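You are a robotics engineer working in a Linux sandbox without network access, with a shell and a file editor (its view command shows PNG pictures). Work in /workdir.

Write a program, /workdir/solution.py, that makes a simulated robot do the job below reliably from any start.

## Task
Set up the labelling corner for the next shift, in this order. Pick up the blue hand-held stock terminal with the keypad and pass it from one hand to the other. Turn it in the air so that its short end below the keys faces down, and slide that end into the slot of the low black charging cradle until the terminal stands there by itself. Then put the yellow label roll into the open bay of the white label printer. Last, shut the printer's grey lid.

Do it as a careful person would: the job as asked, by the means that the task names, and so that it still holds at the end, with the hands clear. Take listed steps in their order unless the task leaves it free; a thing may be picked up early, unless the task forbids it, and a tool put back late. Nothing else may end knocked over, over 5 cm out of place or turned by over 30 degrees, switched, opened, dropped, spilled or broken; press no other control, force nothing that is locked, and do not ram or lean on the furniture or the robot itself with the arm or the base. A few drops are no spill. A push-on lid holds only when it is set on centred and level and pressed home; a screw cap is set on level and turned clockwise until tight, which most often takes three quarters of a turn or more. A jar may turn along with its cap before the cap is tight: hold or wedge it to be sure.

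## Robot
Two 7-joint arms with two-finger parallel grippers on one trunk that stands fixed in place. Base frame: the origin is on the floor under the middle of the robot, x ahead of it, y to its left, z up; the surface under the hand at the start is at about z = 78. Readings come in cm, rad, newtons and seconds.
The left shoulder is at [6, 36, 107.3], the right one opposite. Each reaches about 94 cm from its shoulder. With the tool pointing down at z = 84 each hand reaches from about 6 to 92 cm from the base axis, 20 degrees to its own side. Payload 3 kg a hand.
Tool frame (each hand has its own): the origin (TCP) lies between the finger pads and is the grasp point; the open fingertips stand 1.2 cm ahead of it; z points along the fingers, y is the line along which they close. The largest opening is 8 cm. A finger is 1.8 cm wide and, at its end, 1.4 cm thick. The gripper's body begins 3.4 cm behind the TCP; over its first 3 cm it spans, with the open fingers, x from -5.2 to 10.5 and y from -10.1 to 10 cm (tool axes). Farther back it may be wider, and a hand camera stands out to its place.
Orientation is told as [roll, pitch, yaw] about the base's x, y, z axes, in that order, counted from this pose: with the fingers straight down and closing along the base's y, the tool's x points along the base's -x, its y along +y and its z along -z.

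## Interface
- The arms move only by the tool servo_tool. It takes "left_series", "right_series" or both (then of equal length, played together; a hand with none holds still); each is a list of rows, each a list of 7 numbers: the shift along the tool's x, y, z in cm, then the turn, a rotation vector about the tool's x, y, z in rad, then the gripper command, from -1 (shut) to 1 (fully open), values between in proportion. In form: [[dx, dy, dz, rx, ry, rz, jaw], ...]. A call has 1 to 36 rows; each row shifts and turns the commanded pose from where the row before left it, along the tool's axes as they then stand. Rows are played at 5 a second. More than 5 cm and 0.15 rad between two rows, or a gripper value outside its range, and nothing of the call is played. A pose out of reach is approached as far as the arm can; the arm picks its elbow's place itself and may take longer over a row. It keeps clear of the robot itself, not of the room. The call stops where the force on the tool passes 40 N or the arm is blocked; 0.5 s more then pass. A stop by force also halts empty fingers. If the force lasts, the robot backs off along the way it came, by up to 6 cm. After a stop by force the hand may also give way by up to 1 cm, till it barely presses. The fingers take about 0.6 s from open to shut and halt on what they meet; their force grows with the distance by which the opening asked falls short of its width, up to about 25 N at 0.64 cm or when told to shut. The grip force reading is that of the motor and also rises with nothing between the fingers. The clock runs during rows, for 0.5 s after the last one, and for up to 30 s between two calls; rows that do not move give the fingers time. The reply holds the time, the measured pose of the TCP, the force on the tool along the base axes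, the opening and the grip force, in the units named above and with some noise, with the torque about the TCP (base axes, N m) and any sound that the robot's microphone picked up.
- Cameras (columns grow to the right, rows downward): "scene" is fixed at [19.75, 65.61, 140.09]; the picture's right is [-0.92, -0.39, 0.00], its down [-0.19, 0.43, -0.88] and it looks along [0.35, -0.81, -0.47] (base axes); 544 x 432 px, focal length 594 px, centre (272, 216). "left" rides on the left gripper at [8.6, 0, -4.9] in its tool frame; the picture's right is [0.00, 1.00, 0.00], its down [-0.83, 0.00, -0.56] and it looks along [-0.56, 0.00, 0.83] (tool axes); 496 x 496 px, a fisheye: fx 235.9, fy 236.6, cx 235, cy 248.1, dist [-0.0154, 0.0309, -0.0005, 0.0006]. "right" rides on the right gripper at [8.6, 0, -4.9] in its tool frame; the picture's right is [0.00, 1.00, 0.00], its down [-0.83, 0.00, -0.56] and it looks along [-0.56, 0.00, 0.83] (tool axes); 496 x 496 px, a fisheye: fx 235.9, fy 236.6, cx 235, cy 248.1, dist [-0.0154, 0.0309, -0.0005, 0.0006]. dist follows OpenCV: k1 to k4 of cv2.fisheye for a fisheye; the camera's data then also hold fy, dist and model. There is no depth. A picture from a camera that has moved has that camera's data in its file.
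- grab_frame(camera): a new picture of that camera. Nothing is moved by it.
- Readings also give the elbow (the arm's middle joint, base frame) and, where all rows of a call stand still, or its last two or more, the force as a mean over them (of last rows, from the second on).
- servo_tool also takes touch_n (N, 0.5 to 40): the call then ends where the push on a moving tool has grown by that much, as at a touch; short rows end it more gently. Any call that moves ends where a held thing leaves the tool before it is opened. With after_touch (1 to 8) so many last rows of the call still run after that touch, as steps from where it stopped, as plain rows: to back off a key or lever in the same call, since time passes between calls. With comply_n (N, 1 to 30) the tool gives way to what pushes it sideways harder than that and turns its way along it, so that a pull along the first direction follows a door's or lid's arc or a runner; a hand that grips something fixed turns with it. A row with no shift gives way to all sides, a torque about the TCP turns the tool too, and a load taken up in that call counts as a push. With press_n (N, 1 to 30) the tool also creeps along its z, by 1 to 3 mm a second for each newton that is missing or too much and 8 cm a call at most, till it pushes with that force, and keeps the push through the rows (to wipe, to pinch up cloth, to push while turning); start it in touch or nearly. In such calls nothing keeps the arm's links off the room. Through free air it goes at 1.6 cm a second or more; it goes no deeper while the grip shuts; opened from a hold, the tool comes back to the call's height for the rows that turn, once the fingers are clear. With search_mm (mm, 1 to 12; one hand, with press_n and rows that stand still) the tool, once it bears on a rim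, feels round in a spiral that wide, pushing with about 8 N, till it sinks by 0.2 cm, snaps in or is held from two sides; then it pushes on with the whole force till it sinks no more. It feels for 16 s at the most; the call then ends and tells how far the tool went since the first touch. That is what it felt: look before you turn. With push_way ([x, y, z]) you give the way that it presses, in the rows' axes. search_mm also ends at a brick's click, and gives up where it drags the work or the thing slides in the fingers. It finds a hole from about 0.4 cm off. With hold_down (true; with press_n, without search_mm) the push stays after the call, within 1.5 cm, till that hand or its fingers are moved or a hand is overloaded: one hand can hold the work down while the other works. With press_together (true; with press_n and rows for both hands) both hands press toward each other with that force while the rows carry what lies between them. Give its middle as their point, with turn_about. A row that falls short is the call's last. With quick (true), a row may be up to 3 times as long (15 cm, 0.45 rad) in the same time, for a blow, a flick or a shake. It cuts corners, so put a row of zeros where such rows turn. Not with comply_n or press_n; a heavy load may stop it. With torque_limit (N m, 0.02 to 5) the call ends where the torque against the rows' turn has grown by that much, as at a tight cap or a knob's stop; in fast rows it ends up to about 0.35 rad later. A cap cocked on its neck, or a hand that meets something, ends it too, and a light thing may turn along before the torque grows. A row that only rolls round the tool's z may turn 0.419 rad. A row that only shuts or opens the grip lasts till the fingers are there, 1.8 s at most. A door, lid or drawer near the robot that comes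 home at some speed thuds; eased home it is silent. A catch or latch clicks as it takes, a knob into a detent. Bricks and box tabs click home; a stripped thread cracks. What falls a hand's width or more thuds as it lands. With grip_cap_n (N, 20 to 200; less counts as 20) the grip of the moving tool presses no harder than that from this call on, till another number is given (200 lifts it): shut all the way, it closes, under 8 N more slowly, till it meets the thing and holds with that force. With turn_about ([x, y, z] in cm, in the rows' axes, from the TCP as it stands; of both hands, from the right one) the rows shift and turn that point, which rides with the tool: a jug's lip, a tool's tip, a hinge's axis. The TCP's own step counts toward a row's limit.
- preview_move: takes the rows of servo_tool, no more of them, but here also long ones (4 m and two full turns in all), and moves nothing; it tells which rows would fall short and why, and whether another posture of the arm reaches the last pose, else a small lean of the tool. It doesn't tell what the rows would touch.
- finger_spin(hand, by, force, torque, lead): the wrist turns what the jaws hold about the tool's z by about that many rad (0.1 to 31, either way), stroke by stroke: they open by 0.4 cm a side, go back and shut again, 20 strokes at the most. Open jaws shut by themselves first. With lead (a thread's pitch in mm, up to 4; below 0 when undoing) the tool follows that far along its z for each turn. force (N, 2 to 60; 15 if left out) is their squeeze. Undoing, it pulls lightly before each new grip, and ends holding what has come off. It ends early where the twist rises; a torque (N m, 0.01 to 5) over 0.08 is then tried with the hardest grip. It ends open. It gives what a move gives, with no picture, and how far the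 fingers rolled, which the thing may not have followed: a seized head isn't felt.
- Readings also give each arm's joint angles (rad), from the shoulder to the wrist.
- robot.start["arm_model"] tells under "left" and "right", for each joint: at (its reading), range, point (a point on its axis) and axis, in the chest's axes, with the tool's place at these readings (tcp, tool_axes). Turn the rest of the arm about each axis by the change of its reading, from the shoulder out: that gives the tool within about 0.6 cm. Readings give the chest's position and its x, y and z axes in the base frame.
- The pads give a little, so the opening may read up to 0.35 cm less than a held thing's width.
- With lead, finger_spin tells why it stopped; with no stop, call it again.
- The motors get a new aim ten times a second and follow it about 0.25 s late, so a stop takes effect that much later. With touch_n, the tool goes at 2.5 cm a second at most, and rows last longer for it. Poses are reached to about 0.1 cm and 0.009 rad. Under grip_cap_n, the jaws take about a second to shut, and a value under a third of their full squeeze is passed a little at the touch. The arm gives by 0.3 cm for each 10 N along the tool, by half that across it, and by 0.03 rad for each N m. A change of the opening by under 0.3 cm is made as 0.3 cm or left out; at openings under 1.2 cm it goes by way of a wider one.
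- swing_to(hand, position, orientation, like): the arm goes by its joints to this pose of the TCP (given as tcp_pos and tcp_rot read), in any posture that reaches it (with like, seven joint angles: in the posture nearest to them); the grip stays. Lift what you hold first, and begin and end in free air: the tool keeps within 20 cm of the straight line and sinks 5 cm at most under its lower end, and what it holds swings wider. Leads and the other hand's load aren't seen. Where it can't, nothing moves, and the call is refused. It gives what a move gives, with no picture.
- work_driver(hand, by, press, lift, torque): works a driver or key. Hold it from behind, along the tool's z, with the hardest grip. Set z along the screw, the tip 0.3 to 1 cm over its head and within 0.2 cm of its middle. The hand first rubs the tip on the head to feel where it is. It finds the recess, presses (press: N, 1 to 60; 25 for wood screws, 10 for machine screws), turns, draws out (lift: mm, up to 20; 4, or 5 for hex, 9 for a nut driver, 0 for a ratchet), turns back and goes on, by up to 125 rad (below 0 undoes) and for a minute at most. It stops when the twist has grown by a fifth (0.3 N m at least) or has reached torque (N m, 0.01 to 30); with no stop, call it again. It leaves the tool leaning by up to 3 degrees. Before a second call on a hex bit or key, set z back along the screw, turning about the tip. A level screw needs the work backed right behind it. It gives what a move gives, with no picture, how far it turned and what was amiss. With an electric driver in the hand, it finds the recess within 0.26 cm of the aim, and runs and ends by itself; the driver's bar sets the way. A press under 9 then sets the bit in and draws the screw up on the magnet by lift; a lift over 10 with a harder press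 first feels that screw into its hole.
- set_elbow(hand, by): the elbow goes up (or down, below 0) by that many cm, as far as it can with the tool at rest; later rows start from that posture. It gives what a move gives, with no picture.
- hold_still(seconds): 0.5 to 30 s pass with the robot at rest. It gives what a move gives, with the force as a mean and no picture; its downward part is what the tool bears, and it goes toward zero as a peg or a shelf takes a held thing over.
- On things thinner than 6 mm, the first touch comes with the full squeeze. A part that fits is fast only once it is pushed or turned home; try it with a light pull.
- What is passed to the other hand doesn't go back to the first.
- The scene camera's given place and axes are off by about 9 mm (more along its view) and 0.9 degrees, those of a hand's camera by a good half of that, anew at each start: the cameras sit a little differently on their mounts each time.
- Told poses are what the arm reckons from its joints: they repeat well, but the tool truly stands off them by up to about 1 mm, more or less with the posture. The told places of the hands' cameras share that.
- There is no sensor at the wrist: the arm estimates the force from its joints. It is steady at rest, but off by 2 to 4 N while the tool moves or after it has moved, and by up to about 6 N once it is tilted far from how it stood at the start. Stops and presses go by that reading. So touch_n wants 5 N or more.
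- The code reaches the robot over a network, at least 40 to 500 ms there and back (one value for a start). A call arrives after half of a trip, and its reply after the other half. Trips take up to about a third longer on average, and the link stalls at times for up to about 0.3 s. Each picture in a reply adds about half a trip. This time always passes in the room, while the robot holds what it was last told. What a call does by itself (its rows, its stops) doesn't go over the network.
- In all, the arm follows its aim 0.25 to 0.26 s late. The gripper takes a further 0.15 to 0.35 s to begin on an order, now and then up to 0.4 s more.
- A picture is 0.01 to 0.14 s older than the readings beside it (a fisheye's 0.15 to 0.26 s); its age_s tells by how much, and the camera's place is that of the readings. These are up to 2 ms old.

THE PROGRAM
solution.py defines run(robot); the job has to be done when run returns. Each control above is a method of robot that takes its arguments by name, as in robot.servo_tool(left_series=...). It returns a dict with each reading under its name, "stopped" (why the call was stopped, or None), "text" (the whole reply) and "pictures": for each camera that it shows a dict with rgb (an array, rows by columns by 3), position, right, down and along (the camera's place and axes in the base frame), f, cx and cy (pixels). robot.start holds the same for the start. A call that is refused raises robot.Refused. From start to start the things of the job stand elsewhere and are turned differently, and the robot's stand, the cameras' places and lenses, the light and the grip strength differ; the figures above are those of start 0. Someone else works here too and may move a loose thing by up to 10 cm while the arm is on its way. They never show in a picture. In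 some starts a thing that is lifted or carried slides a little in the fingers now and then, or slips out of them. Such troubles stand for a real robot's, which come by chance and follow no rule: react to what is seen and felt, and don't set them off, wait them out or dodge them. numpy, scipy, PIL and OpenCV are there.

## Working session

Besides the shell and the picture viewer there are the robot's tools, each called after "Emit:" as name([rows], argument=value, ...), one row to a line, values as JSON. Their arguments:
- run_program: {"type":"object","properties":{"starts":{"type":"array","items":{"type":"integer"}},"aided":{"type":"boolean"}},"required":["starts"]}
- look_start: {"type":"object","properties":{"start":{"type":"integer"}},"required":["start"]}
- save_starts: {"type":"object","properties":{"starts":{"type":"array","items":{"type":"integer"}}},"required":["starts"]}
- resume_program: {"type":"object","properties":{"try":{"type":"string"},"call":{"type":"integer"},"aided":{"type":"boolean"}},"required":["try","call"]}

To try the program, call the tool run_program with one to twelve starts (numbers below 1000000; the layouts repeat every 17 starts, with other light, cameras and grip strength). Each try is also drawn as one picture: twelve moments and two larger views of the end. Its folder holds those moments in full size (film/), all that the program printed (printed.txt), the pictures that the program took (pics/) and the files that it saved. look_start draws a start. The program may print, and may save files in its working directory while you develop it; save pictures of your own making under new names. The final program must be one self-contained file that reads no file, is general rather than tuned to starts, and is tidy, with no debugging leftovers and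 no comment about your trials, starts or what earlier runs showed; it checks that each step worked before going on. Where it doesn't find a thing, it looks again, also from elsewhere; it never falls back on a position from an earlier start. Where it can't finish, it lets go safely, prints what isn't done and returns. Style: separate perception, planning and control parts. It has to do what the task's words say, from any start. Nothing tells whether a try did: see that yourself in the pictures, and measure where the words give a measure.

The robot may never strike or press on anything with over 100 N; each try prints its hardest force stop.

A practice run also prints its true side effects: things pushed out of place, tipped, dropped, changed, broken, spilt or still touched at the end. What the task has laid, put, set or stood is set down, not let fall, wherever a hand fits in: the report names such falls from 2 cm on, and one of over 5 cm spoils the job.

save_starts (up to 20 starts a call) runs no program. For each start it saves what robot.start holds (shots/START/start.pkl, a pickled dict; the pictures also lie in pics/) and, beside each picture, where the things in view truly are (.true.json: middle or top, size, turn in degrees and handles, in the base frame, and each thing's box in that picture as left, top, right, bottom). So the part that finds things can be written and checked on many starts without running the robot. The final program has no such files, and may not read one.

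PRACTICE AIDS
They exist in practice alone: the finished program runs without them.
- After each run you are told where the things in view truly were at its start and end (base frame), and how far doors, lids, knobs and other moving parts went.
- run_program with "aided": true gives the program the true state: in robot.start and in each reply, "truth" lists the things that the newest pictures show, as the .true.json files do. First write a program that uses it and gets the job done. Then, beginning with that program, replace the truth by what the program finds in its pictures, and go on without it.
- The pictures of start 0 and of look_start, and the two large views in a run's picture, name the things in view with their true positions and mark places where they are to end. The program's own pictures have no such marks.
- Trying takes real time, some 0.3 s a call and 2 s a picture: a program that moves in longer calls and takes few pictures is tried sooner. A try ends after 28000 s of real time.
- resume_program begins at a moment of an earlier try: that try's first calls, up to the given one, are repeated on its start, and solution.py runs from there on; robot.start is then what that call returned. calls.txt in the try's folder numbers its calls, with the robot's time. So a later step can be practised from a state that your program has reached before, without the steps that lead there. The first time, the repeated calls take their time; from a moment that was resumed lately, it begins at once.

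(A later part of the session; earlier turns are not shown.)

```bash
cd /workdir; cat src/a_head.py src/b_shapes.py src/c_fit.py
```

```text
"""Sets up the labelling corner: docks the stock terminal, loads the label roll, shuts the lid.

The file has four parts: geometry, perception (what is where), planning (where the hands
should go) and control (moving, feeling and checking). Lengths are in cm, angles in rad.
"""
from collections import namedtuple
from contextlib import suppress
from itertools import product

import cv2
import numpy as np
from scipy import ndimage
from scipy.linalg import block_diag
from scipy.spatial.transform import Rotation

HANDS = ("left", "right")
COUNTER_Z = 78.0

# Terminal frame: x towards the screen end, y across, z out of the keypad, origin in the middle.
TERMINAL_HALF = np.array([7.75, 3.5, 1.2])
KEYPAD = (-5.3, 2.9)
# Roll frame: z along the core, origin in the middle.
ROLL_RADIUS = 3.1
ROLL_HALF = 3.1
# Cradle frame: origin on the counter under the slot, x towards the tall back wall.
SLOT_FLOOR = 1.8
SLOT_MOUTH = 5.3
CRADLE_TOP = 7.7
# Printer frame: origin on the counter under the bay, x towards the hinge.
BAY_HALF = 4.85
BAY_FLOOR = 1.4
BAY_RIM = 9.0
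TRAY_TOP = 3.5
HINGE = np.array([5.55, 0.0, 9.4])
LID_LENGTH = 11.6
LID_OPEN = np.radians(100)
# Tool frame.
FINGERTIP = 1.25
FULL_OPENING = 8.0
# The arms: the wrist lies behind the tool and beside its axis, within a span from the shoulder.
SHOULDERS = {"left": np.array([6.0, 36.0, 107.3]), "right": np.array([6.0, -36.0, 107.3])}
WRIST_BEHIND, WRIST_BESIDE = 20.7, 8.8
ARM_FOLDED, ARM_STRETCHED = 18.3, 71.9


# ======================================================================================
# Geometry
# ======================================================================================

X, Y, Z = np.eye(3)
TOOL_DOWN = np.diag([-1.0, 1.0, -1.0])


def unit(v):
    return v / np.maximum(np.linalg.norm(v, axis=-1, keepdims=True), 1e-9)


def dot(a, b):
    return (a * b).sum(-1)


def turn(rotvec):
    return Rotation.from_rotvec(rotvec).as_matrix()


def rotvec_of(matrix):
    return Rotation.from_matrix(matrix).as_rotvec()


def tipping(start, end):
    """The smallest turn that brings one direction onto another."""
    return turn(unit(np.cross(start, end)) * np.arccos(np.clip(start @ end, -1.0, 1.0)))


def heading(direction):
    return float(np.arctan2(direction[1], direction[0]))


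def wrapped(angle, lowest=-np.pi):
    return (angle - lowest) % (2 * np.pi) + lowest


def tool_axes(yaw=0.0, pitch=0.0, roll=0.0):
    """The tool's axes for an orientation as the robot tells it."""
    return Rotation.from_euler("xyz", [roll, pitch, yaw]).as_matrix() @ TOOL_DOWN


class Pose:
    """A place p and axes R (as columns). `a @ b` chains poses, `a @ points` maps points."""

    def __init__(self, p=(0.0, 0.0, 0.0), R=None):
        self.p = np.array(p, float)
        self.R = np.eye(3) if R is None else np.array(R, float)

    def __matmul__(self, other):
        if isinstance(other, Pose):
            return Pose(self.p + self.R @ other.p, self.R @ other.R)
        return np.asarray(other, float) @ self.R.T + self.p

    def inverse(self):
        return Pose(-self.R.T @ self.p, self.R.T)

    def shifted(self, step):
        return Pose(self.p + step, self.R)

    def at_height(self, z):
        return Pose([self.p[0], self.p[1], z], self.R)

    def nudged(self, twist):
        """Moved by a shift and a rotation vector, both in the pose's own axes."""
        return self @ Pose(twist[:3], turn(twist[3:]))

    def twist_to(self, other):
        relative = self.inverse() @ other
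        return np.r_[relative.p, rotvec_of(relative.R)]

    def flipped(self, axis):
        """Turned half round one of its own axes."""
        return self @ Pose(R=turn(np.pi * axis))

    def near(self, other, shift, angle):
        twist = self.twist_to(other)
        return np.linalg.norm(twist[:3]) <= shift and np.linalg.norm(twist[3:]) <= angle

    @property
    def yaw(self):
        return heading(self.R[:, 0])


# ======================================================================================
# Perception: the shapes of the things
# ======================================================================================

GREY, BLUE, YELLOW = range(3)
CORNER, MARK, BARREL = range(3)
Solid = namedtuple("Solid", "pose half")


class Shape:
    """Sample points on a thing's edges, and boxes that stand for its bulk.

    Each sample lies between two faces with the normals a and b. `outline` is the sign with
    which `channel` changes when leaving the thing (0: either); `crease` is the sign with which
    the brightness changes from face a to face b (0: no edge is expected there). For a mark on a
    flat face, a is the face's normal and b points out of the mark.
    """

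    FIELDS = ("point", "tangent", "a", "b", "radius", "kind", "channel", "outline", "crease")

    def __init__(self, name):
        self.name, self.solids = name, []
        self._samples = []

    def finished(self):
        for name, column in zip(self.FIELDS, zip(*self._samples)):
            setattr(self, name, np.array(column))
        return self

    def line(self, start, end, a, b, kind=MARK, radius=0.0, channel=GREY, outline=1, crease=0, gap=0.6):
        start, end = np.array(start, float), np.array(end, float)
        count = max(1, round(np.linalg.norm(end - start) / gap))
        for part in (np.arange(count) + 0.5) / count:
            self._samples.append((start + part * (end - start), unit(end - start), a, b,
                                  radius, kind, channel, outline, crease))

    def ring(self, centre, size, a, count, kind=MARK, channel=GREY, outline=1, crease=0):
        """A circle in a plane across z."""
        for angle in np.linspace(0, 2 * np.pi, count, endpoint=False):
            out = np.array([np.cos(angle), np.sin(angle), 0.0])
            self._samples.append((centre + size * out, np.cross(Z, out), a, out,
                                  0.0, kind, channel, outline, crease))

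    def patch(self, x0, x1, y0, y1, z, channel=GREY, outline=1):
        """A rectangular mark on a face that looks along z."""
        for start, end, out in (((x0, y0), (x0, y1), -X), ((x1, y0), (x1, y1), X),
                                ((x0, y0), (x1, y0), -Y), ((x0, y1), (x1, y1), Y)):
            self.line((*start, z), (*end, z), Z, out, channel=channel, outline=outline)

    def bulk(self, low, high):
        low, high = np.array(low, float), np.array(high, float)
        self.solids.append(Solid(Pose((low + high) / 2), (high - low) / 2))

    def box(self, low, high, radius=0.0, channel=GREY, outline=1, crease=0, bottom=True):
        """A box with rounded edges; `crease` holds for the edges round its top."""
        self.bulk(low, high)
        centre, inner = self.solids[-1].pose.p, self.solids[-1].half - radius
        for first, second, along in ((Z, X, Y), (Z, Y, X), (X, Y, Z)):
            for a in (first, -first):
                if a[2] < 0 and not bottom:
                    continue
                for b in (second, -second):
                    middle = centre + inner * (a + b)
                    self.line(middle - inner * along, middle + inner * along, a, b, CORNER, radius,
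                              channel, outline, crease if a[2] > 0 else 0)


def terminal_shape():
    shape = Shape("terminal")
    shape.box(-TERMINAL_HALF, TERMINAL_HALF, 0.75, BLUE, -1)
    shape.patch(2.15, 6.7, -2.78, 2.78, 1.22, BLUE, 1)
    for x in (0.85, -0.65, -2.15, -3.65):
        for y in (-1.8, 0.0, 1.8):
            shape.ring(np.array([x, y, 1.25]), 0.56, Z, 4, channel=BLUE)
    return shape.finished()


def roll_shape():
    shape = Shape("label roll")
    for x, y in ((2.86, 1.18), (2.2, 2.2), (1.18, 2.86)):
        shape.bulk([-x, -y, -ROLL_HALF], [x, y, ROLL_HALF])
    for end in (Z, -Z):
        shape.line(-0.9 * ROLL_HALF * end, 0.9 * ROLL_HALF * end, X, X, BARREL, ROLL_RADIUS, YELLOW, -1)
        shape.ring(ROLL_HALF * end, ROLL_RADIUS, end, 28, CORNER, YELLOW, -1, 1)
        shape.ring(ROLL_HALF * end, 1.2, end, 14)
    return shape.finished()


def cradle_shape():
    shape = Shape("cradle")
    look = dict(radius=0.3, crease=-1, bottom=False)
    shape.box([-5.0, -5.2, 0.0], [5.0, 5.2, SLOT_FLOOR], **look)
    shape.box([1.45, -4.9, 1.5], [3.15, 4.9, CRADLE_TOP], **look)
    shape.box([-2.7, -4.9, 1.5], [-1.45, 4.9, 4.7], **look)
    shape.box([-1.45, 3.8, 1.5], [1.45, 4.9, SLOT_MOUTH], **look)
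    shape.box([-1.45, -4.9, 1.5], [1.45, -3.8, SLOT_MOUTH], **look)
    return shape.finished()


def printer_shape():
    shape = Shape("printer")
    shape.bulk([-11.25, -6.0, 0.0], [-4.85, 6.0, BAY_RIM])
    shape.bulk([4.85, -6.0, 0.0], [5.75, 6.0, BAY_RIM])
    shape.box([-16.25, -4.0, 3.3], [-11.25, 4.0, TRAY_TOP])
    shape.patch(-4.85, 4.85, -4.9, 4.9, BAY_FLOOR)
    for side in (-1, 1):
        shape.bulk([-4.85, min(4.9 * side, 6 * side), 0.0], [4.85, max(4.9 * side, 6 * side), BAY_RIM])
        shape.ring(np.array([-9.5, 4.0 * side, BAY_RIM + 0.03]), 0.85, Z, 12)
        shape.line([-4.5, 4.9 * side, BAY_RIM], [4.5, 4.9 * side, BAY_RIM], Z, -side * Y, outline=-1)
        shape.line([-10.5, 5.9 * side, BAY_RIM], [4.5, 5.9 * side, BAY_RIM], Z, side * Y, outline=-1)
        shape.line([-5.0, 2.0 * side, BAY_RIM], [-5.0, 4.5 * side, BAY_RIM], Z, X, outline=-1)
        shape.line([-10.5, 6.0 * side, BAY_FLOOR], [5.0, 6.0 * side, BAY_FLOOR], side * Y, Z)
    return shape.finished()


def lid_shape():
    """Lid frame: origin on the hinge, axes as the printer's when the lid is shut."""
    shape = Shape("lid")
    shape.box([-LID_LENGTH, -5.9, -0.25], [-0.8, 5.9, 0.25], 0.2, outline=0)
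    return shape.finished()


def gripper_shape(opening):
    """What a hand's camera sees of its own fingers and palm."""
    shape = Shape("gripper")
    shape.line([2.2, -6.0, -3.64], [2.2, 6.0, -3.64], -Z, -X, outline=0)
    shape.bulk([-3.2, -10.2, -13.0], [2.2, 10.2, -3.7])
    for side in (-1, 1):
        def at(x, out, z):
            return x, side * (opening / 2 + out), z
        out = side * Y
        shape.line(at(0.88, 0.92, -0.5), at(0.88, 0.92, 0.7), X, out, gap=0.15)
        shape.line(at(0.7, 0.8, -0.7), at(-0.7, 0.8, -0.7), -Z, out, gap=0.15)
        shape.line(at(0.88, 0.2, 0.87), at(0.88, 0.75, 0.87), X, Z, outline=0, gap=0.15)
        shape.line(at(0.88, 0.95, 0.87), at(0.88, 1.25, 0.87), X, Z, outline=0, gap=0.15)
        shape.line(at(0.88, 1.39, -0.5), at(0.88, 1.39, 0.7), X, out, outline=0, gap=0.2)
        shape.line(at(0.9, 1.6, -0.9), at(1.0, 2.55, -2.15), X, out, outline=0, gap=0.2)
        shape.line(at(1.03, 2.58, -2.45), at(1.03, 2.58, -3.1), X, out, outline=0, gap=0.2)
        for low, high in ((at(-0.9, 0.0, -0.9), at(0.9, 1.4, 0.9)), (at(-1.0, 0.6, -3.7), at(1.0, 2.6, -0.9))):
            shape.bulk(np.minimum(low, high), np.maximum(low, high))
    return shape.finished()


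TERMINAL, ROLL, CRADLE, PRINTER, LID = terminal_shape(), roll_shape(), cradle_shape(), printer_shape(), lid_shape()
THINGS = (PRINTER, CRADLE, TERMINAL, ROLL)
# The docked terminal in the cradle's frame: with its keys to the front, or else to the back.
SEATS = [Pose((SLOT_FLOOR + TERMINAL_HALF[0]) * Z, np.column_stack([Z, side * Y, -side * X])) for side in (1, -1)]


def lid_pose(printer, angle):
    return printer @ Pose(HINGE, turn(angle * Y))


def placed(shape, pose):
    return [Solid(pose @ solid.pose, solid.half) for solid in shape.solids]


def ray_hits(solids, origin, rays, near, far, margin):
    """Which rays meet one of the boxes, grown by `margin`, between the distances near and far."""
    hit = np.zeros(len(rays), bool)
    for solid in solids:
        start = (origin - solid.pose.p) @ solid.pose.R
        way = rays @ solid.pose.R
        way = np.where(np.abs(way) < 1e-9, 1e-9, way)
        half = np.maximum(solid.half + margin, 0.02)
        first, second = (-half - start) / way, (half - start) / way
        enter = np.maximum(np.minimum(first, second).max(1), near)
        hit |= enter < np.minimum(np.maximum(first, second).min(1), far)
    return hit


# ======================================================================================
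# Perception: pictures, and fitting shapes to them
# ======================================================================================

PIXEL = 1 / 236
LENS_CIRCLE = 1.08
MOUNT_SPREAD = np.array([0.2, 0.2, 0.3, 0.007, 0.007, 0.007])
FAINTEST_EDGE = np.array([0.012, 0.008, 0.008])
ON_COUNTER = (3.0, 0.02, 0.5, 0.001)
PROPPED = (3.0, 1.5, 0.5, 0.3)
SEATED = (0.5, 0.5, 0.05, 0.05)
IN_FINGERS = (1.5, 0.1, 0.3, 0.01)
FEWEST_EDGES = 25


def ramp(value, none, full):
    return np.clip((value - none) / (full - none), 0.0, 1.0)


class Mount:
    """Where a camera is told to sit on its tool, and the twist by which it is truly off."""

    def __init__(self, picture, tool):
        left, _, right = np.linalg.svd(np.array([picture["right"], picture["down"], picture["along"]]).T)
        self.told = tool.inverse() @ Pose(picture["position"], left @ right)
        self.first, self.error = np.zeros(6), np.zeros(6)


class View:
    """One picture of a hand's fisheye camera, with the pose and opening of that hand."""

    def __init__(self, picture, mount, tool, opening):
        self.told = tool @ mount.told
        self.mount, self.tool, self.gripper = mount, tool, gripper_shape(opening)
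        self.focal = np.array([picture["f"], picture.get("fy", picture["f"])])
        self.centre = np.array([picture["cx"], picture["cy"]])
        self.lens = np.r_[np.array(picture["dist"])[::-1], 1.0]
        self.blinds = placed(self.gripper, tool)
        self.channels = self._channels(picture["rgb"])
        self.paints = self._paints(self.channels)
        self.bare = self._bare(self.channels)
        self.size = np.array(self.channels.shape[1::-1])

    @staticmethod
    def _channels(rgb):
        """Brightness, blueness and yellowness, with the bright grey surfaces taken as (1, 0, 0)."""
        colour = cv2.GaussianBlur(rgb.astype(np.float32), (0, 0), 0.7)
        pixels = colour[::4, ::4].reshape(-1, 3)
        level = pixels.min(1)
        white = np.median(pixels[level >= np.percentile(level, 75)], axis=0)
        red, green, blue = np.moveaxis(colour / np.maximum(white, 1.0), -1, 0)
        return np.dstack([(red + green + blue) / 3, blue - red, (red + green) / 2 - blue])

    @staticmethod
    def _paints(channels):
        """How well, from 0 to 1, each pixel passes for pale, blue, yellow and black."""
        grey = channels[..., GREY]
        blue, yellow = channels[..., BLUE] / (grey + 0.1), channels[..., YELLOW] / (grey + 0.1)
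        greenish = blue + yellow
        return np.dstack([ramp(grey, 0.35, 0.6) * ramp(np.abs(blue), 0.35, 0.2),
                          ramp(blue, 0.25, 0.42) * ramp(blue - 2 * greenish, 0.08, 0.2) * ramp(grey, 0.12, 0.25),
                          ramp(yellow - 2 * np.abs(greenish), 0.15, 0.4), ramp(grey, 0.35, 0.18)])

    @staticmethod
    def _bare(channels):
        """1 where the picture shows a wide, plain, pale surface such as the counter's."""
        level = np.log(channels[..., GREY] + 0.15)
        detail = np.abs(cv2.GaussianBlur(level, (0, 0), 1.2) - cv2.GaussianBlur(level, (0, 0), 2.6))
        grey, blue, _ = np.moveaxis(cv2.GaussianBlur(channels, (0, 0), 1.2), -1, 0)
        plain = (detail < 0.016) & (grey > 0.33) & (np.abs(blue) < 0.16 * (grey + 0.1))
        brush = cv2.getStructuringElement(cv2.MORPH_ELLIPSE, (13, 13))
        regions, _ = ndimage.label(cv2.morphologyEx(plain.astype(np.uint8), cv2.MORPH_OPEN, brush))
        wide = (np.bincount(regions.ravel()) > 2000)[regions] & (regions > 0)
        return cv2.dilate(wide.astype(np.float32), np.ones((5, 5), np.uint8))

    @property
    def pose(self):
        return self.told.nudged(self.mount.error)

    def pixels(self, rays):
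        """Where directions in the base frame show in the picture, and whether they do."""
        local = rays @ self.pose.R
        side = np.maximum(np.hypot(local[..., 0], local[..., 1]), 1e-9)
        angle = np.arctan2(side, local[..., 2])
        radius = angle * np.polyval(self.lens, np.minimum(angle, 1.6) ** 2)
        spot = local[..., :2] * (radius / side)[..., None] * self.focal + self.centre
        return spot, (angle < LENS_CIRCLE) & ((spot > 1) & (spot < self.size - 2)).all(-1)

    def rays(self, spots):
        flat = (np.asarray(spots, float) - self.centre) / self.focal
        radius = np.maximum(np.linalg.norm(flat, axis=-1), 1e-9)
        angle = radius
        for _ in range(6):
            angle = radius / np.polyval(self.lens, angle ** 2)
        local = np.concatenate([flat * (np.sin(angle) / radius)[..., None], np.cos(angle)[..., None]], -1)
        return local @ self.pose.R.T

    def along(self, rays, image=None):
        """The picture's values along a two-dimensional array of directions."""
        spot, inside = self.pixels(rays)
        spot = spot.astype(np.float32)
        return cv2.remap(self.channels if image is None else image, spot[..., 0], spot[..., 1],
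                         cv2.INTER_LINEAR), inside

    def at(self, points, image=None):
        """The picture's values at a two-dimensional array of points, and which of them it shows."""
        origin = self.pose.p
        rays = points - origin
        values, inside = self.along(rays, image)
        hidden = ray_hits(self.blinds, origin, rays.reshape(-1, 3), 0.0, 1.0, 0.3)
        return values, inside & ~hidden.reshape(inside.shape)


Edges = namedtuple("Edges", "index point across channel sign")
Matches = namedtuple("Matches", "index point normal weight")


def visible_edges(shape, pose, view, hiders):
    """The edge samples that the view should show, each with the direction across its edge."""
    eye = pose.inverse() @ view.pose.p
    sight = unit(shape.point - eye)
    across = unit(np.cross(shape.tangent, sight))
    facing_a, facing_b = dot(shape.a, sight) < 0, dot(shape.b, sight) < 0
    corner, mark = shape.kind == CORNER, shape.kind == MARK
    crease = corner & facing_a & facing_b
    outline = (corner & (facing_a != facing_b)) | (shape.kind == BARREL)
    outward = np.where(mark[:, None], shape.b, np.where(crease[:, None], shape.b - shape.a, shape.a + shape.b))
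    across *= np.where((dot(across, outward) < 0) & (shape.kind != BARREL), -1, 1)[:, None]
    # A round edge shows its outline where the line of sight grazes it.
    square = shape.point - eye - dot(shape.point - eye, shape.tangent)[:, None] * shape.tangent
    graze = np.minimum(shape.radius / np.maximum(np.linalg.norm(square, axis=1), 1e-9), 0.9)[:, None] * outline[:, None]
    across = across * np.sqrt(1 - graze ** 2) - unit(square) * graze
    point = shape.point + shape.radius[:, None] * np.where(crease[:, None], unit(shape.a + shape.b), across)
    channel, sign = shape.channel.copy(), np.where(crease, shape.crease, shape.outline)

    # The rim of a coloured thing's pale end stands out by its brightness only.
    pale_end = outline & corner & facing_a & (shape.crease > 0)
    channel[pale_end], sign[pale_end] = GREY, 0
    # Against the thing itself an outline may be lighter or darker.
    ray, distance = unit(point - eye), np.linalg.norm(point - eye, axis=1)
    sign[outline & ray_hits(shape.solids, eye, unit(point + 0.35 * across - eye), 0.0, 1e3, 0.0)] = 0

    shown = outline | (crease & (shape.crease != 0)) | (mark & (dot(shape.a, sight) < -0.12))
    shown &= np.abs(dot(shape.tangent, sight)) < 0.96
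    if shape is not view.gripper:
        shown &= ~ray_hits(shape.solids, eye, ray, 0.0, distance, -0.1 - 0.3 * shape.radius[corner].max())
        shown &= ~ray_hits(view.blinds + hiders, view.pose.p, ray @ pose.R.T, 0.0, distance - 0.3, 0.2)
    shown &= view.pixels(ray @ pose.R.T)[1]
    return Edges(np.flatnonzero(shown), pose @ point[shown], across[shown] @ pose.R.T, channel[shown], sign[shown])


def match_edges(shape, pose, view, reach, hiders):
    """Looks up to `reach` cm to both sides of every expected edge for the one in the picture.

    A match is a plane through the camera in which the point should lie; weight 0 means none.
    """
    edges = visible_edges(shape, pose, view, hiders)
    count = len(edges.index)
    if count == 0:
        return Matches(edges.index, edges.point, edges.across, np.zeros(0))
    sight = edges.point - view.pose.p
    span = np.maximum(reach / np.linalg.norm(sight, axis=1), 3 * PIXEL)
    sight = unit(sight)
    across = unit(edges.across - dot(edges.across, sight)[:, None] * sight)
    steps = np.linspace(-1, 1, 31)
    rays = sight[:, None] + (span[:, None] * steps)[..., None] * across[:, None]
    beside = 1.2 * PIXEL * np.cross(sight, across)[:, None]
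    values, inside = view.along(rays)
    values = (values + view.along(rays + beside)[0] + view.along(rays - beside)[0]) / 3
    rows = np.arange(count)
    profile = ndimage.gaussian_filter1d(values[rows, :, edges.channel], 1.0, axis=1, mode="nearest")
    stride = span * (steps[1] - steps[0])
    slope = np.gradient(profile, axis=1) / np.minimum(stride / PIXEL, 1.0)[:, None]
    slope = np.where(edges.sign[:, None] == 0, np.abs(slope), slope * edges.sign[:, None])
    before, here, after = slope[:, :-2], slope[:, 1:-1], slope[:, 2:]
    peaks = (here >= before) & (here > after) & inside[:, 1:-1] & (here > FAINTEST_EDGE[edges.channel, None])
    merit = np.where(peaks, here * np.exp(-1.5 * steps[1:-1] ** 2), 0.0)
    best = merit.argmax(1)
    before, here, after = before[rows, best], here[rows, best], after[rows, best]
    fine = np.clip(0.5 * (after - before) / np.maximum(2 * here - before - after, 1e-9), -0.5, 0.5)
    offset = span * steps[1:-1][best] + fine * stride
    weight = np.where(merit[rows, best] > 0, np.minimum(here / (4 * FAINTEST_EDGE[edges.channel]), 1.0), 0.0)
    return Matches(edges.index, edges.point, unit(across - offset[:, None] * sight), weight)


class Guess:
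    """A thing's pose while it is being fitted to some views.

    It lies on a plane with the given normal; `leeway` tells how far it may slide, lift, turn
    and tip there. `hiders` are the solids that may stand in front of it.
    """

    def __init__(self, shape, pose, views, normal, leeway, hiders=()):
        self.shape, self.pose, self.first, self.views, self.hiders = shape, pose, pose, views, list(hiders)
        self.normal = normal
        along = np.outer(normal @ pose.R, normal @ pose.R)
        slide, lift, spin, tip = np.array(leeway) ** -2.0
        self.stiffness = block_diag(slide * (np.eye(3) - along) + lift * along,
                                    tip * (np.eye(3) - along) + spin * along)
        if shape is ROLL:
            self.stiffness[5, 5] += 1e8

    def matches(self, reach):
        return [(view, match_edges(self.shape, self.pose, view, reach, self.hiders)) for view in self.views]

    def rival(self, pose, leeway):
        return Guess(self.shape, pose, self.views, self.normal, leeway, self.hiders)

    def tally(self):
        """How many edges the pictures show where the guess has them, and how many they should."""
        seen = expected = 0
        for view, found in self.matches(0.4):
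            sight = found.point - view.pose.p
            slack = np.maximum(1.3 * PIXEL * np.linalg.norm(sight, axis=1), 0.15)
            seen += np.sum((np.abs(dot(found.normal, sight)) < slack) * np.minimum(2 * found.weight, 1.0))
            expected += len(found.index)
        return seen, expected

    def support(self):
        seen, expected = self.tally()
        return seen / max(expected, FEWEST_EDGES)

    def evidence(self):
        """The edges that speak for the guess, less those that speak against it."""
        seen, expected = self.tally()
        return 2 * seen - expected

    def fitted(self, reaches=(1.2, 0.8, 0.5, 0.3, 0.3)):
        fit([self], reaches)
        return self


def fit(guesses, reaches, mounts=()):
    """Moves the guesses, and the cameras' mounts where given, onto the pictures' edges."""
    slot = {item: slice(6 * i, 6 * i + 6) for i, item in enumerate([*guesses, *mounts])}
    stiffness = block_diag(*[guess.stiffness for guess in guesses], *[np.diag(MOUNT_SPREAD ** -2.0)] * len(mounts))
    for reach in reaches:
        blocks = []
        for guess in guesses:
            for view, found in guess.matches(reach):
                camera, axes = view.pose, guess.pose.R
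                sight = found.point - camera.p
                distance = np.linalg.norm(sight, axis=1)
                pull = found.normal / distance[:, None]
                jacobian = np.zeros((len(distance), len(stiffness)))
                jacobian[:, slot[guess]] = np.hstack([pull @ axes, np.cross(found.point - guess.pose.p, pull) @ axes])
                if view.mount in mounts:
                    jacobian[:, slot[view.mount]] = -np.hstack([pull @ camera.R, np.cross(sight, pull) @ camera.R])
                blocks.append((jacobian, dot(pull, sight), found.weight / (PIXEL ** 2 + (0.1 / distance) ** 2),
                               np.maximum(0.25 * reach / distance, 0.8 * PIXEL)))
        jacobian, error, weight, tolerance = (np.concatenate(part) for part in zip(*blocks))
        strayed = np.concatenate([guess.first.twist_to(guess.pose) for guess in guesses]
                                 + [mount.error - mount.first for mount in mounts])
        step = np.zeros(len(stiffness))
        for _ in range(5):
            weighted = jacobian.T * (weight / (1 + ((error + jacobian @ step) / tolerance) ** 2))
            step = -np.linalg.solve(weighted @ jacobian + stiffness, weighted @ error + stiffness @ strayed)
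        for guess in guesses:
            guess.pose = guess.pose.nudged(step[slot[guess]])
        for mount in mounts:
            mount.error = mount.error + step[slot[mount]]


def seat_camera(views):
    """Finds roughly how a camera sits on its mount from where its own open fingers show."""
    mount = views[0].mount
    mount.error = np.zeros(6)
    edges = [visible_edges(view.gripper, view.tool, view, []) for view in views]
    best = np.zeros(3)
    for span in (1.4, 0.25):
        steps = np.linspace(-span, span, 15)
        shifts = best + np.stack(np.meshgrid(steps, steps, 1.5 * steps), -1).reshape(-1, 3)
        merit = 0.0
        for view, edge in zip(views, edges):
            sight = edge.point - view.told.p - (shifts @ view.told.R.T)[:, None]
            outer, inner = (view.along(sight + side * edge.across)[0][..., GREY] for side in (0.12, -0.12))
            change = outer - inner
            merit += np.where(edge.sign == 0, 0.5 * np.abs(change), change * edge.sign).clip(-0.25, 0.25).sum(1)
        best = shifts[merit.argmax()]
    mount.first = mount.error = np.r_[best, np.zeros(3)]
```

```bash
cd /workdir; cat src/d_find.py src/e_world.py
```

```text
# ======================================================================================
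# Perception: finding things on the counter
# ======================================================================================

PALE, BLACK = 0, 3
CELL = 0.5
MAP_X, MAP_Y = np.arange(10.0, 100.0, CELL), np.arange(-55.0, 40.0, CELL)
# The support above which a fit is beyond doubt.
SURE = {TERMINAL: 0.78, ROLL: 0.78, PRINTER: 0.72, CRADLE: 0.6}
# How far from its last place a thing is sought that someone may have moved.
FARTHEST_MOVE = 13.0

# A patch of colour that a thing shows from above: its height, its spots (x, y), the paint, and
# whether the spots have that paint or lack it.
Swatch = namedtuple("Swatch", "height spots paint present")
# One way to rest on the counter: the thing's pose at yaw 0, the yaws that differ, and its look.
Rest = namedtuple("Rest", "pose yaws swatches")


def block(x0, x1, y0, y1):
    return np.stack(np.meshgrid(np.arange(x0, x1 + 0.01, CELL), np.arange(y0, y1 + 0.01, CELL)), -1).reshape(-1, 2)


def frame(x, y):
    spots = block(-x, x, -y, y)
    return spots[(np.abs(spots) > [x - 0.3, y - 0.3]).any(1)]


def disc(inner, outer, centres=((0.0, 0.0),)):
    spots = block(-8, 8, -8, 8)
    radius = np.linalg.norm(spots, axis=1)
    return np.concatenate([spots[(radius >= inner) & (radius <= outer)] + centre for centre in centres])


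ALL_YAWS = np.radians(np.arange(0.0, 360.0, 7.5))
PRINTER_KEYS = ((-9.5, -4.0), (-9.5, 4.0))
ON_EDGE = [Swatch(7.0, block(-7, 7, -0.5, 0.5), BLUE, True), Swatch(3.5, block(-7, 7, -0.5, 0.5), BLUE, True),
           Swatch(7.0, frame(9.5, 2.5), BLUE, False)]
RESTS = {
    TERMINAL: [
        Rest(Pose(1.2 * Z), ALL_YAWS, [Swatch(2.4, block(-7, 1.5, -3, 3), BLUE, True),
                                       Swatch(2.4, block(3, 6, -2, 2), BLUE, False),
                                       Swatch(2.4, block(3, 7, -3, 3), PALE, False),
                                       Swatch(1.2, frame(10, 5.5), BLUE, False)]),
        Rest(Pose(1.2 * Z, turn(np.pi * X)), ALL_YAWS, [Swatch(2.4, block(-7, 7, -3, 3), BLUE, True),
                                                        Swatch(2.4, block(3, 6, -2, 2), BLUE, True),
                                                        Swatch(2.4, block(-6, -3, -2, 2), BLUE, True),
                                                        Swatch(1.2, frame(10, 5.5), BLUE, False)]),
        Rest(Pose(3.5 * Z, turn(np.pi / 2 * X)), ALL_YAWS, ON_EDGE),
        Rest(Pose(3.5 * Z, turn(-np.pi / 2 * X)), ALL_YAWS, ON_EDGE)],
    ROLL: [
        Rest(Pose(3.1 * Z), [0.0], [Swatch(0.7, disc(0, 2.8), YELLOW, True), Swatch(6.2, disc(1.7, 2.7), PALE, True),
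                                    Swatch(6.2, disc(0, 0.8), PALE, False)]),
        Rest(Pose(3.1 * Z, turn(np.pi / 2 * Y)), ALL_YAWS[:24], [Swatch(5.7, block(-2.5, 2.5, -2, 2), YELLOW, True),
                                                                 Swatch(3.1, disc(5.5, 6), YELLOW, False)])],
    CRADLE: [
        Rest(Pose(), ALL_YAWS, [Swatch(1.8, frame(4.5, 4.5), BLACK, True),
                                Swatch(7.7, block(2, 2.5, -4.5, 4.5), PALE, False),
                                Swatch(1.8, block(-6.5, -5.5, -5, 5), BLACK, False),
                                Swatch(1.8, block(-5, -1, -7, -6), BLACK, False),
                                Swatch(1.8, block(-5, -1, 6, 7), BLACK, False)])],
    PRINTER: [
        Rest(Pose(), ALL_YAWS, [Swatch(9.0, disc(0, 0.5, PRINTER_KEYS), PALE, False),
                                Swatch(9.0, disc(1.4, 1.8, PRINTER_KEYS), PALE, True),
                                Swatch(9.0, block(-10.5, -8.5, -2, 2), PALE, True),
                                Swatch(3.5, block(-16, -13, -3.5, 3.5), PALE, False),
                                Swatch(3.5, np.r_[block(-16, -13, -6, -5), block(-16, -13, 5, 6)], PALE, True),
                                Swatch(9.0, np.r_[block(-4, 4, -5.5, -5.5), block(-4, 4, 5.5, 5.5)], PALE, True)])]}


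def plane(height):
    return np.stack(np.broadcast_arrays(MAP_X[:, None], MAP_Y[None, :], COUNTER_Z + height), -1)


def paint_map(views, height):
    """The paints of a level plane as the views see it; near views count most."""
    points = plane(height)
    total, weights = 0.0, 1e-9
    for view in views:
        paints, shown = view.at(points, view.paints)
        weight = (shown / np.linalg.norm(points - view.pose.p, axis=-1) ** 2)[..., None]
        total, weights = total + weight * paints, weights + weight
    return (total / weights).astype(np.float32)


def likely_poses(rest, maps, level, region):
    """The poses at which the paint maps look most like this rest, each with its score."""
    scores = np.repeat(region[None], len(rest.yaws), 0).astype(np.float32)
    for score, yaw in zip(scores, rest.yaws):
        for swatch in rest.swatches:
            cells = np.round(swatch.spots @ turn(yaw * Z)[:2, :2].T / CELL).astype(int)
            middle = np.abs(cells).max()
            kernel = np.zeros((2 * middle + 1,) * 2, np.float32)
            np.add.at(kernel, tuple((cells + middle).T), 1 / len(cells))
            share = cv2.filter2D(maps[swatch.height][..., swatch.paint], -1, kernel, borderType=cv2.BORDER_CONSTANT)
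            score *= ramp(share if swatch.present else 1 - share, 0.2, 0.95)
    peaks = np.argwhere((scores == ndimage.maximum_filter(scores, 7, mode="wrap")) & (scores > 0.02))
    peaks = peaks[np.argsort(-scores[tuple(peaks.T)])[:6]]
    return [(scores[k, i, j], Pose([MAP_X[i], MAP_Y[j], COUNTER_Z + level], turn(rest.yaws[k] * Z)) @ rest.pose)
            for k, i, j in peaks]


def flattened(shape, pose):
    """The nearest pose in which a loose thing lies flat on the counter."""
    if shape is ROLL and abs(pose.R[2, 2]) < 0.7:
        up, height = unit(Z - pose.R[2, 2] * pose.R[:, 2]), ROLL_RADIUS
    else:
        axis = np.abs(pose.R[2]).argmax()
        up, height = pose.R[:, axis] * np.sign(pose.R[2, axis]), TERMINAL_HALF[axis] if shape is TERMINAL else ROLL_HALF
    return Pose(pose.p, tipping(up, Z) @ pose.R).at_height(COUNTER_Z + height)


def reconsidered(guess):
    """Checks whether a loose thing lies flat or propped up, and which way round the terminal's keys have it."""
    if guess.shape not in (TERMINAL, ROLL):
        return guess
    fitted, guess = guess, guess.rival(flattened(guess.shape, guess.pose), ON_COUNTER).fitted((0.8, 0.5, 0.3, 0.3))
    if guess.support() < 0.85:
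        propped = guess.rival(fitted.pose, PROPPED).fitted()
        trace("propped?", guess.support(), propped.support(), propped.pose)
        if propped.support() > guess.support() + 0.12:
            guess = propped
    if guess.shape is TERMINAL:
        rival = max((guess.rival(guess.pose.flipped(axis), ON_COUNTER).fitted((0.5, 0.3)) for axis in (X, Y, Z)),
                    key=Guess.evidence)
        trace("flip?", guess.evidence(), rival.evidence(), rival.pose)
        if rival.evidence() > guess.evidence() + 12:
            guess = rival
    return guess


def search(shape, views, hiders, level=0.0, around=None, flat_only=False):
    """The best guess of where the thing rests, `level` above the counter, or None."""
    heights = {swatch.height for rest in RESTS[shape] for swatch in rest.swatches}
    maps = {height: paint_map(views, level + height) for height in heights}
    region = np.ones((len(MAP_X), len(MAP_Y)), bool)
    if around is not None:
        region = np.linalg.norm((plane(0.0) - around)[..., :2], axis=-1) < FARTHEST_MOVE
    seeds = [seed for rest in RESTS[shape] for seed in likely_poses(rest, maps, level, region)]
    best, best_merit = None, 0.0
    for score, pose in sorted(seeds, key=lambda seed: -seed[0])[:10]:
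        guess = Guess(shape, pose, views, Z, ON_COUNTER, hiders).fitted()
        if not flat_only:
            guess = reconsidered(guess)
        share = guess.support()
        trace("seed", shape.name, score, share, guess.pose)
        if share > 0.85 * SURE[shape] and share * score ** 0.25 > best_merit:
            best, best_merit = guess, share * score ** 0.25
    return best


def brass_at_foot(terminal, view):
    """How plainly the view shows the contacts, which cover one half of the end below the keys."""
    across, heights = np.array([-2.4, -1.9, -1.3, -0.8, 0.9, 1.4, 1.9, 2.4]), np.linspace(-1.2, 1.2, 13)
    spots = np.stack(np.broadcast_arrays(-TERMINAL_HALF[0], across[None, :], heights[:, None]), -1)
    values, shown = view.at(terminal @ spots)
    blueness = values[..., BLUE] / (values[..., GREY] + 0.1)
    contrast = (blueness[:, 4:].min(1) - blueness[:, :4].mean(1)) * shown.all(1)
    trace("brass", contrast.max())
    return contrast.max()


def pose_in_hand(shape, views, expected, hiders):
    """Where a held thing is in the frame of the first view's tool; it may have slid between the pads."""
    tool, hiders = views[0].tool, hiders + views[0].blinds
    best, best_merit = expected, 0.65 * SURE[shape]
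    for angle, (x, z) in product((0.0, -0.2, 0.2, -0.45, 0.45, -0.8, 0.8),
                                 ((0, 0), (0, 1.5), (0, -1.5), (1.5, 0), (-1.5, 0), (3, 0), (-3, 0))):
        start = tool.nudged([x, 0, z, 0, angle, 0]) @ expected
        guess = Guess(shape, start, views, tool.R[:, 1], IN_FINGERS, hiders).fitted((1.0, 0.6, 0.4, 0.3, 0.2))
        found = tool.inverse() @ guess.pose
        spin = rotvec_of(found.R @ expected.R.T)[1]
        found = Pose([found.p[0], expected.p[1], found.p[2]], turn(spin * Y) @ expected.R)
        merit = guess.support() - (0.0 if found.near(expected, 0.7, 0.1) else 0.12)
        if merit > best_merit:
            best, best_merit = found, merit
        if merit > SURE[shape]:
            break
    trace("in hand", shape.name, len(views), best_merit, expected.twist_to(best))
    return best


# ======================================================================================
# Perception: what is known of the counter
# ======================================================================================

ROOM_ORIGIN = np.array([10.0, -55.0, COUNTER_Z])
ROOM_CELLS = (86, 95, 34)
TALLEST_CLUTTER = 22


class World:
    """The poses of the job's things that stand free, and the room that other things leave."""

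    def __init__(self):
        self.poses, self.last_places = {}, {}
        self.lid_angle = LID_OPEN
        self.room = np.full(ROOM_CELLS, 99.0)

    def lose(self, shape):
        """The thing no longer stands where it did."""
        self.last_places[shape] = self.poses.pop(shape).p

    def bodies(self, without=()):
        """The solids of every known thing, by thing."""
        poses = dict(self.poses)
        if PRINTER in poses:
            poses[LID] = lid_pose(poses[PRINTER], self.lid_angle)
        return [placed(shape, pose) for shape, pose in poses.items() if shape not in without]

    def solids(self, without=()):
        return [solid for body in self.bodies(without) for solid in body]

    def guess(self, shape, pose, views, hiders=()):
        return Guess(shape, pose, views, Z, ON_COUNTER, self.solids([shape]) + list(hiders))

    def in_sight(self, shape, view):
        edges = visible_edges(shape, self.poses[shape], view, self.solids([shape]))
        return len(edges.index) > FEWEST_EDGES

    def follow(self, shape, views, hiders=()):
        """Refits a thing where it last stood, and tells whether it is surely still there."""
        guess = reconsidered(self.guess(shape, self.poses[shape], views, hiders).fitted())
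        share = guess.support()
        trace("follow", shape.name, len(views), share, guess.pose)
        if share > SURE[shape]:
            self.poses[shape] = guess.pose
        return share > SURE[shape]

    def find(self, shape, views):
        """Looks for a known thing at and near its last place, and for any other everywhere."""
        if shape in self.poses and self.follow(shape, views):
            return True
        around = self.poses[shape].p if shape in self.poses else None
        for level in (0.0, TRAY_TOP, BAY_RIM) if shape in (TERMINAL, ROLL) else (0.0,):
            guess = search(shape, views, self.solids([shape]), level, around)
            if guess and (level == 0.0 or self.over_printer(guess.pose.p)):
                self.poses[shape] = guess.pose
                return True
        return False

    def review(self, shape, view):
        """Takes note if a thing that shows in passing has been moved."""
        before = self.poses.get(shape)
        if before and self.in_sight(shape, view) and self.find(shape, [view]):
            if np.linalg.norm(self.poses[shape].p - before.p) < 2.5:
                self.poses[shape] = before

    def over_printer(self, point):
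        if PRINTER not in self.poses:
            return False
        x, y, _ = self.poses[PRINTER].inverse() @ point
        return -17 < x < 6 and abs(y) < 6.5

    def calibrate(self, views):
        """Fits the cameras' mounts and the known things together."""
        if self.poses:
            guesses = [self.guess(shape, pose, views) for shape, pose in self.poses.items()]
            fit(guesses, (0.8, 0.5, 0.3, 0.3, 0.2), list(dict.fromkeys(view.mount for view in views)))
            self.poses = {guess.shape: guess.pose for guess in guesses}
            trace("calibrated", *[(guess.shape.name, guess.support(), guess.pose) for guess in guesses])

    def take_stock(self, views):
        """Calibrates on the things that show plainly, then looks for all of them; gives those not found."""
        for shape in THINGS:
            guess = search(shape, views, self.solids([shape]), flat_only=True)
            if guess:
                self.poses[shape] = guess.pose
        self.calibrate(views)
        missing = [shape for shape in THINGS if not self.find(shape, views)]
        self.poses = {shape: pose for shape, pose in self.poses.items() if shape not in missing}
        self.calibrate(views)
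        return missing

    def map_clutter(self, views):
        """Whatever keeps the bare counter out of sight, and isn't known, counts as an obstacle."""
        cells = ROOM_ORIGIN + np.moveaxis(np.indices(ROOM_CELLS[:2] + (TALLEST_CLUTTER,)), 0, -1)
        free, looked_at = np.zeros(cells.shape[:3], bool), np.zeros(cells.shape[:2], bool)
        for view in views:
            bare, shown = (part.reshape(free.shape) for part in view.at(cells.reshape(len(cells), -1, 3), view.bare))
            free |= shown & (bare > 0.5)
            sight = cells[:, :, 0].reshape(-1, 3) - view.pose.p
            behind_known = ray_hits(self.solids(), view.pose.p, sight, 0.0, 1.0, 1.5).reshape(looked_at.shape)
            looked_at |= shown[..., 0] & ~behind_known
        past_front_edge = np.cumsum(free[..., 0], axis=0) > 0
        heights = np.cumprod(~free, axis=2).sum(2) * ndimage.binary_opening(
            looked_at & past_front_edge & ~free[..., 0], np.ones((2, 2)))
        taken = np.arange(ROOM_CELLS[2]) < heights[..., None]
        if taken.any():
            self.room = ndimage.distance_transform_edt(~taken) - ndimage.distance_transform_edt(taken) - 0.5
        trace("clutter", heights)

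    def gaps(self, points, without=()):
        """How near the points come to the clutter and to each known thing."""
        gaps = [ndimage.map_coordinates(self.room, (points - ROOM_ORIGIN).T, order=1, mode="nearest").min()]
        for body in self.bodies(without):
            beyond = np.array([np.abs(solid.pose.inverse() @ points) - solid.half for solid in body])
            gaps.append((np.linalg.norm(beyond.clip(0), axis=-1) + beyond.max(-1).clip(None, 0)).min())
        return np.array(gaps)

    def has_room(self, points):
        """Whether the points touch neither the counter nor a known thing."""
        return points[:, 2].min() > COUNTER_Z + 0.05 and (self.gaps(points)[1:] > 0.1).all()

    def plainness_of_foot(self, terminal, eye):
        """How squarely the terminal's foot would face a camera at `eye`; -1 where it is hidden."""
        sight = terminal @ (-TERMINAL_HALF[0] * X) - eye
        hidden = ray_hits(self.solids([TERMINAL]), eye, sight[None], 0.0, 1.0, 0.3)[0]
        return -1.0 if hidden else unit(sight) @ terminal.R[:, 0]

    def settle_ends(self, view):
        """The view shows one end of the terminal: it is the foot if it has the contacts, else the other is."""
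        pose = self.poses[TERMINAL]
        near = pose if (pose.p - view.pose.p) @ pose.R[:, 0] > 0 else pose.flipped(Z)
        contrast, best = max(((brass_at_foot(way, view), way) for way in (near, near.flipped(X))),
                             key=lambda pair: pair[0])
        self.poses[TERMINAL] = best if contrast > 0.3 else near.flipped(Z)

    def terminal_is_docked(self, views):
        cradle = self.poses[CRADLE]
        for seat in SEATS:
            guess = Guess(TERMINAL, cradle @ seat, views, Z, SEATED, self.solids([TERMINAL])).fitted()
            trace("docked?", guess.support(), (cradle @ seat).twist_to(guess.pose))
            if guess.support() > 0.8 * SURE[TERMINAL] and guess.pose.near(cradle @ seat, 1.0, 0.15):
                self.poses[TERMINAL] = guess.pose
                return True
        return False

    def roll_is_in_bay(self, views):
        printer = self.poses[PRINTER]
        starts = [Pose([x, y, BAY_FLOOR], turn(yaw * Z)) @ rest.pose for rest in RESTS[ROLL]
                  for yaw in rest.yaws[::4] for x, y in ((0, 0), (1, 1), (1, -1), (-1, 1), (-1, -1))]
        for start in starts:
            guess = self.guess(ROLL, printer @ start, views).fitted()
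            inside = np.abs(printer.inverse() @ guess.pose.p)[:2].max() < 2.2
            trace("in bay?", guess.support(), printer.inverse() @ guess.pose)
            if inside and guess.support() > 0.8 * SURE[ROLL]:
                self.poses[ROLL] = guess.pose
                return True
        return False

    def lid_looks_shut(self, views):
        printer = self.poses[PRINTER]
        shut, raised = (Guess(LID, lid_pose(printer, angle), views, Z, SEATED, placed(PRINTER, printer))
                        .fitted((0.4, 0.3)).support() for angle in (0.0, LID_OPEN))
        trace("lid", shut, raised)
        return shut > raised
```

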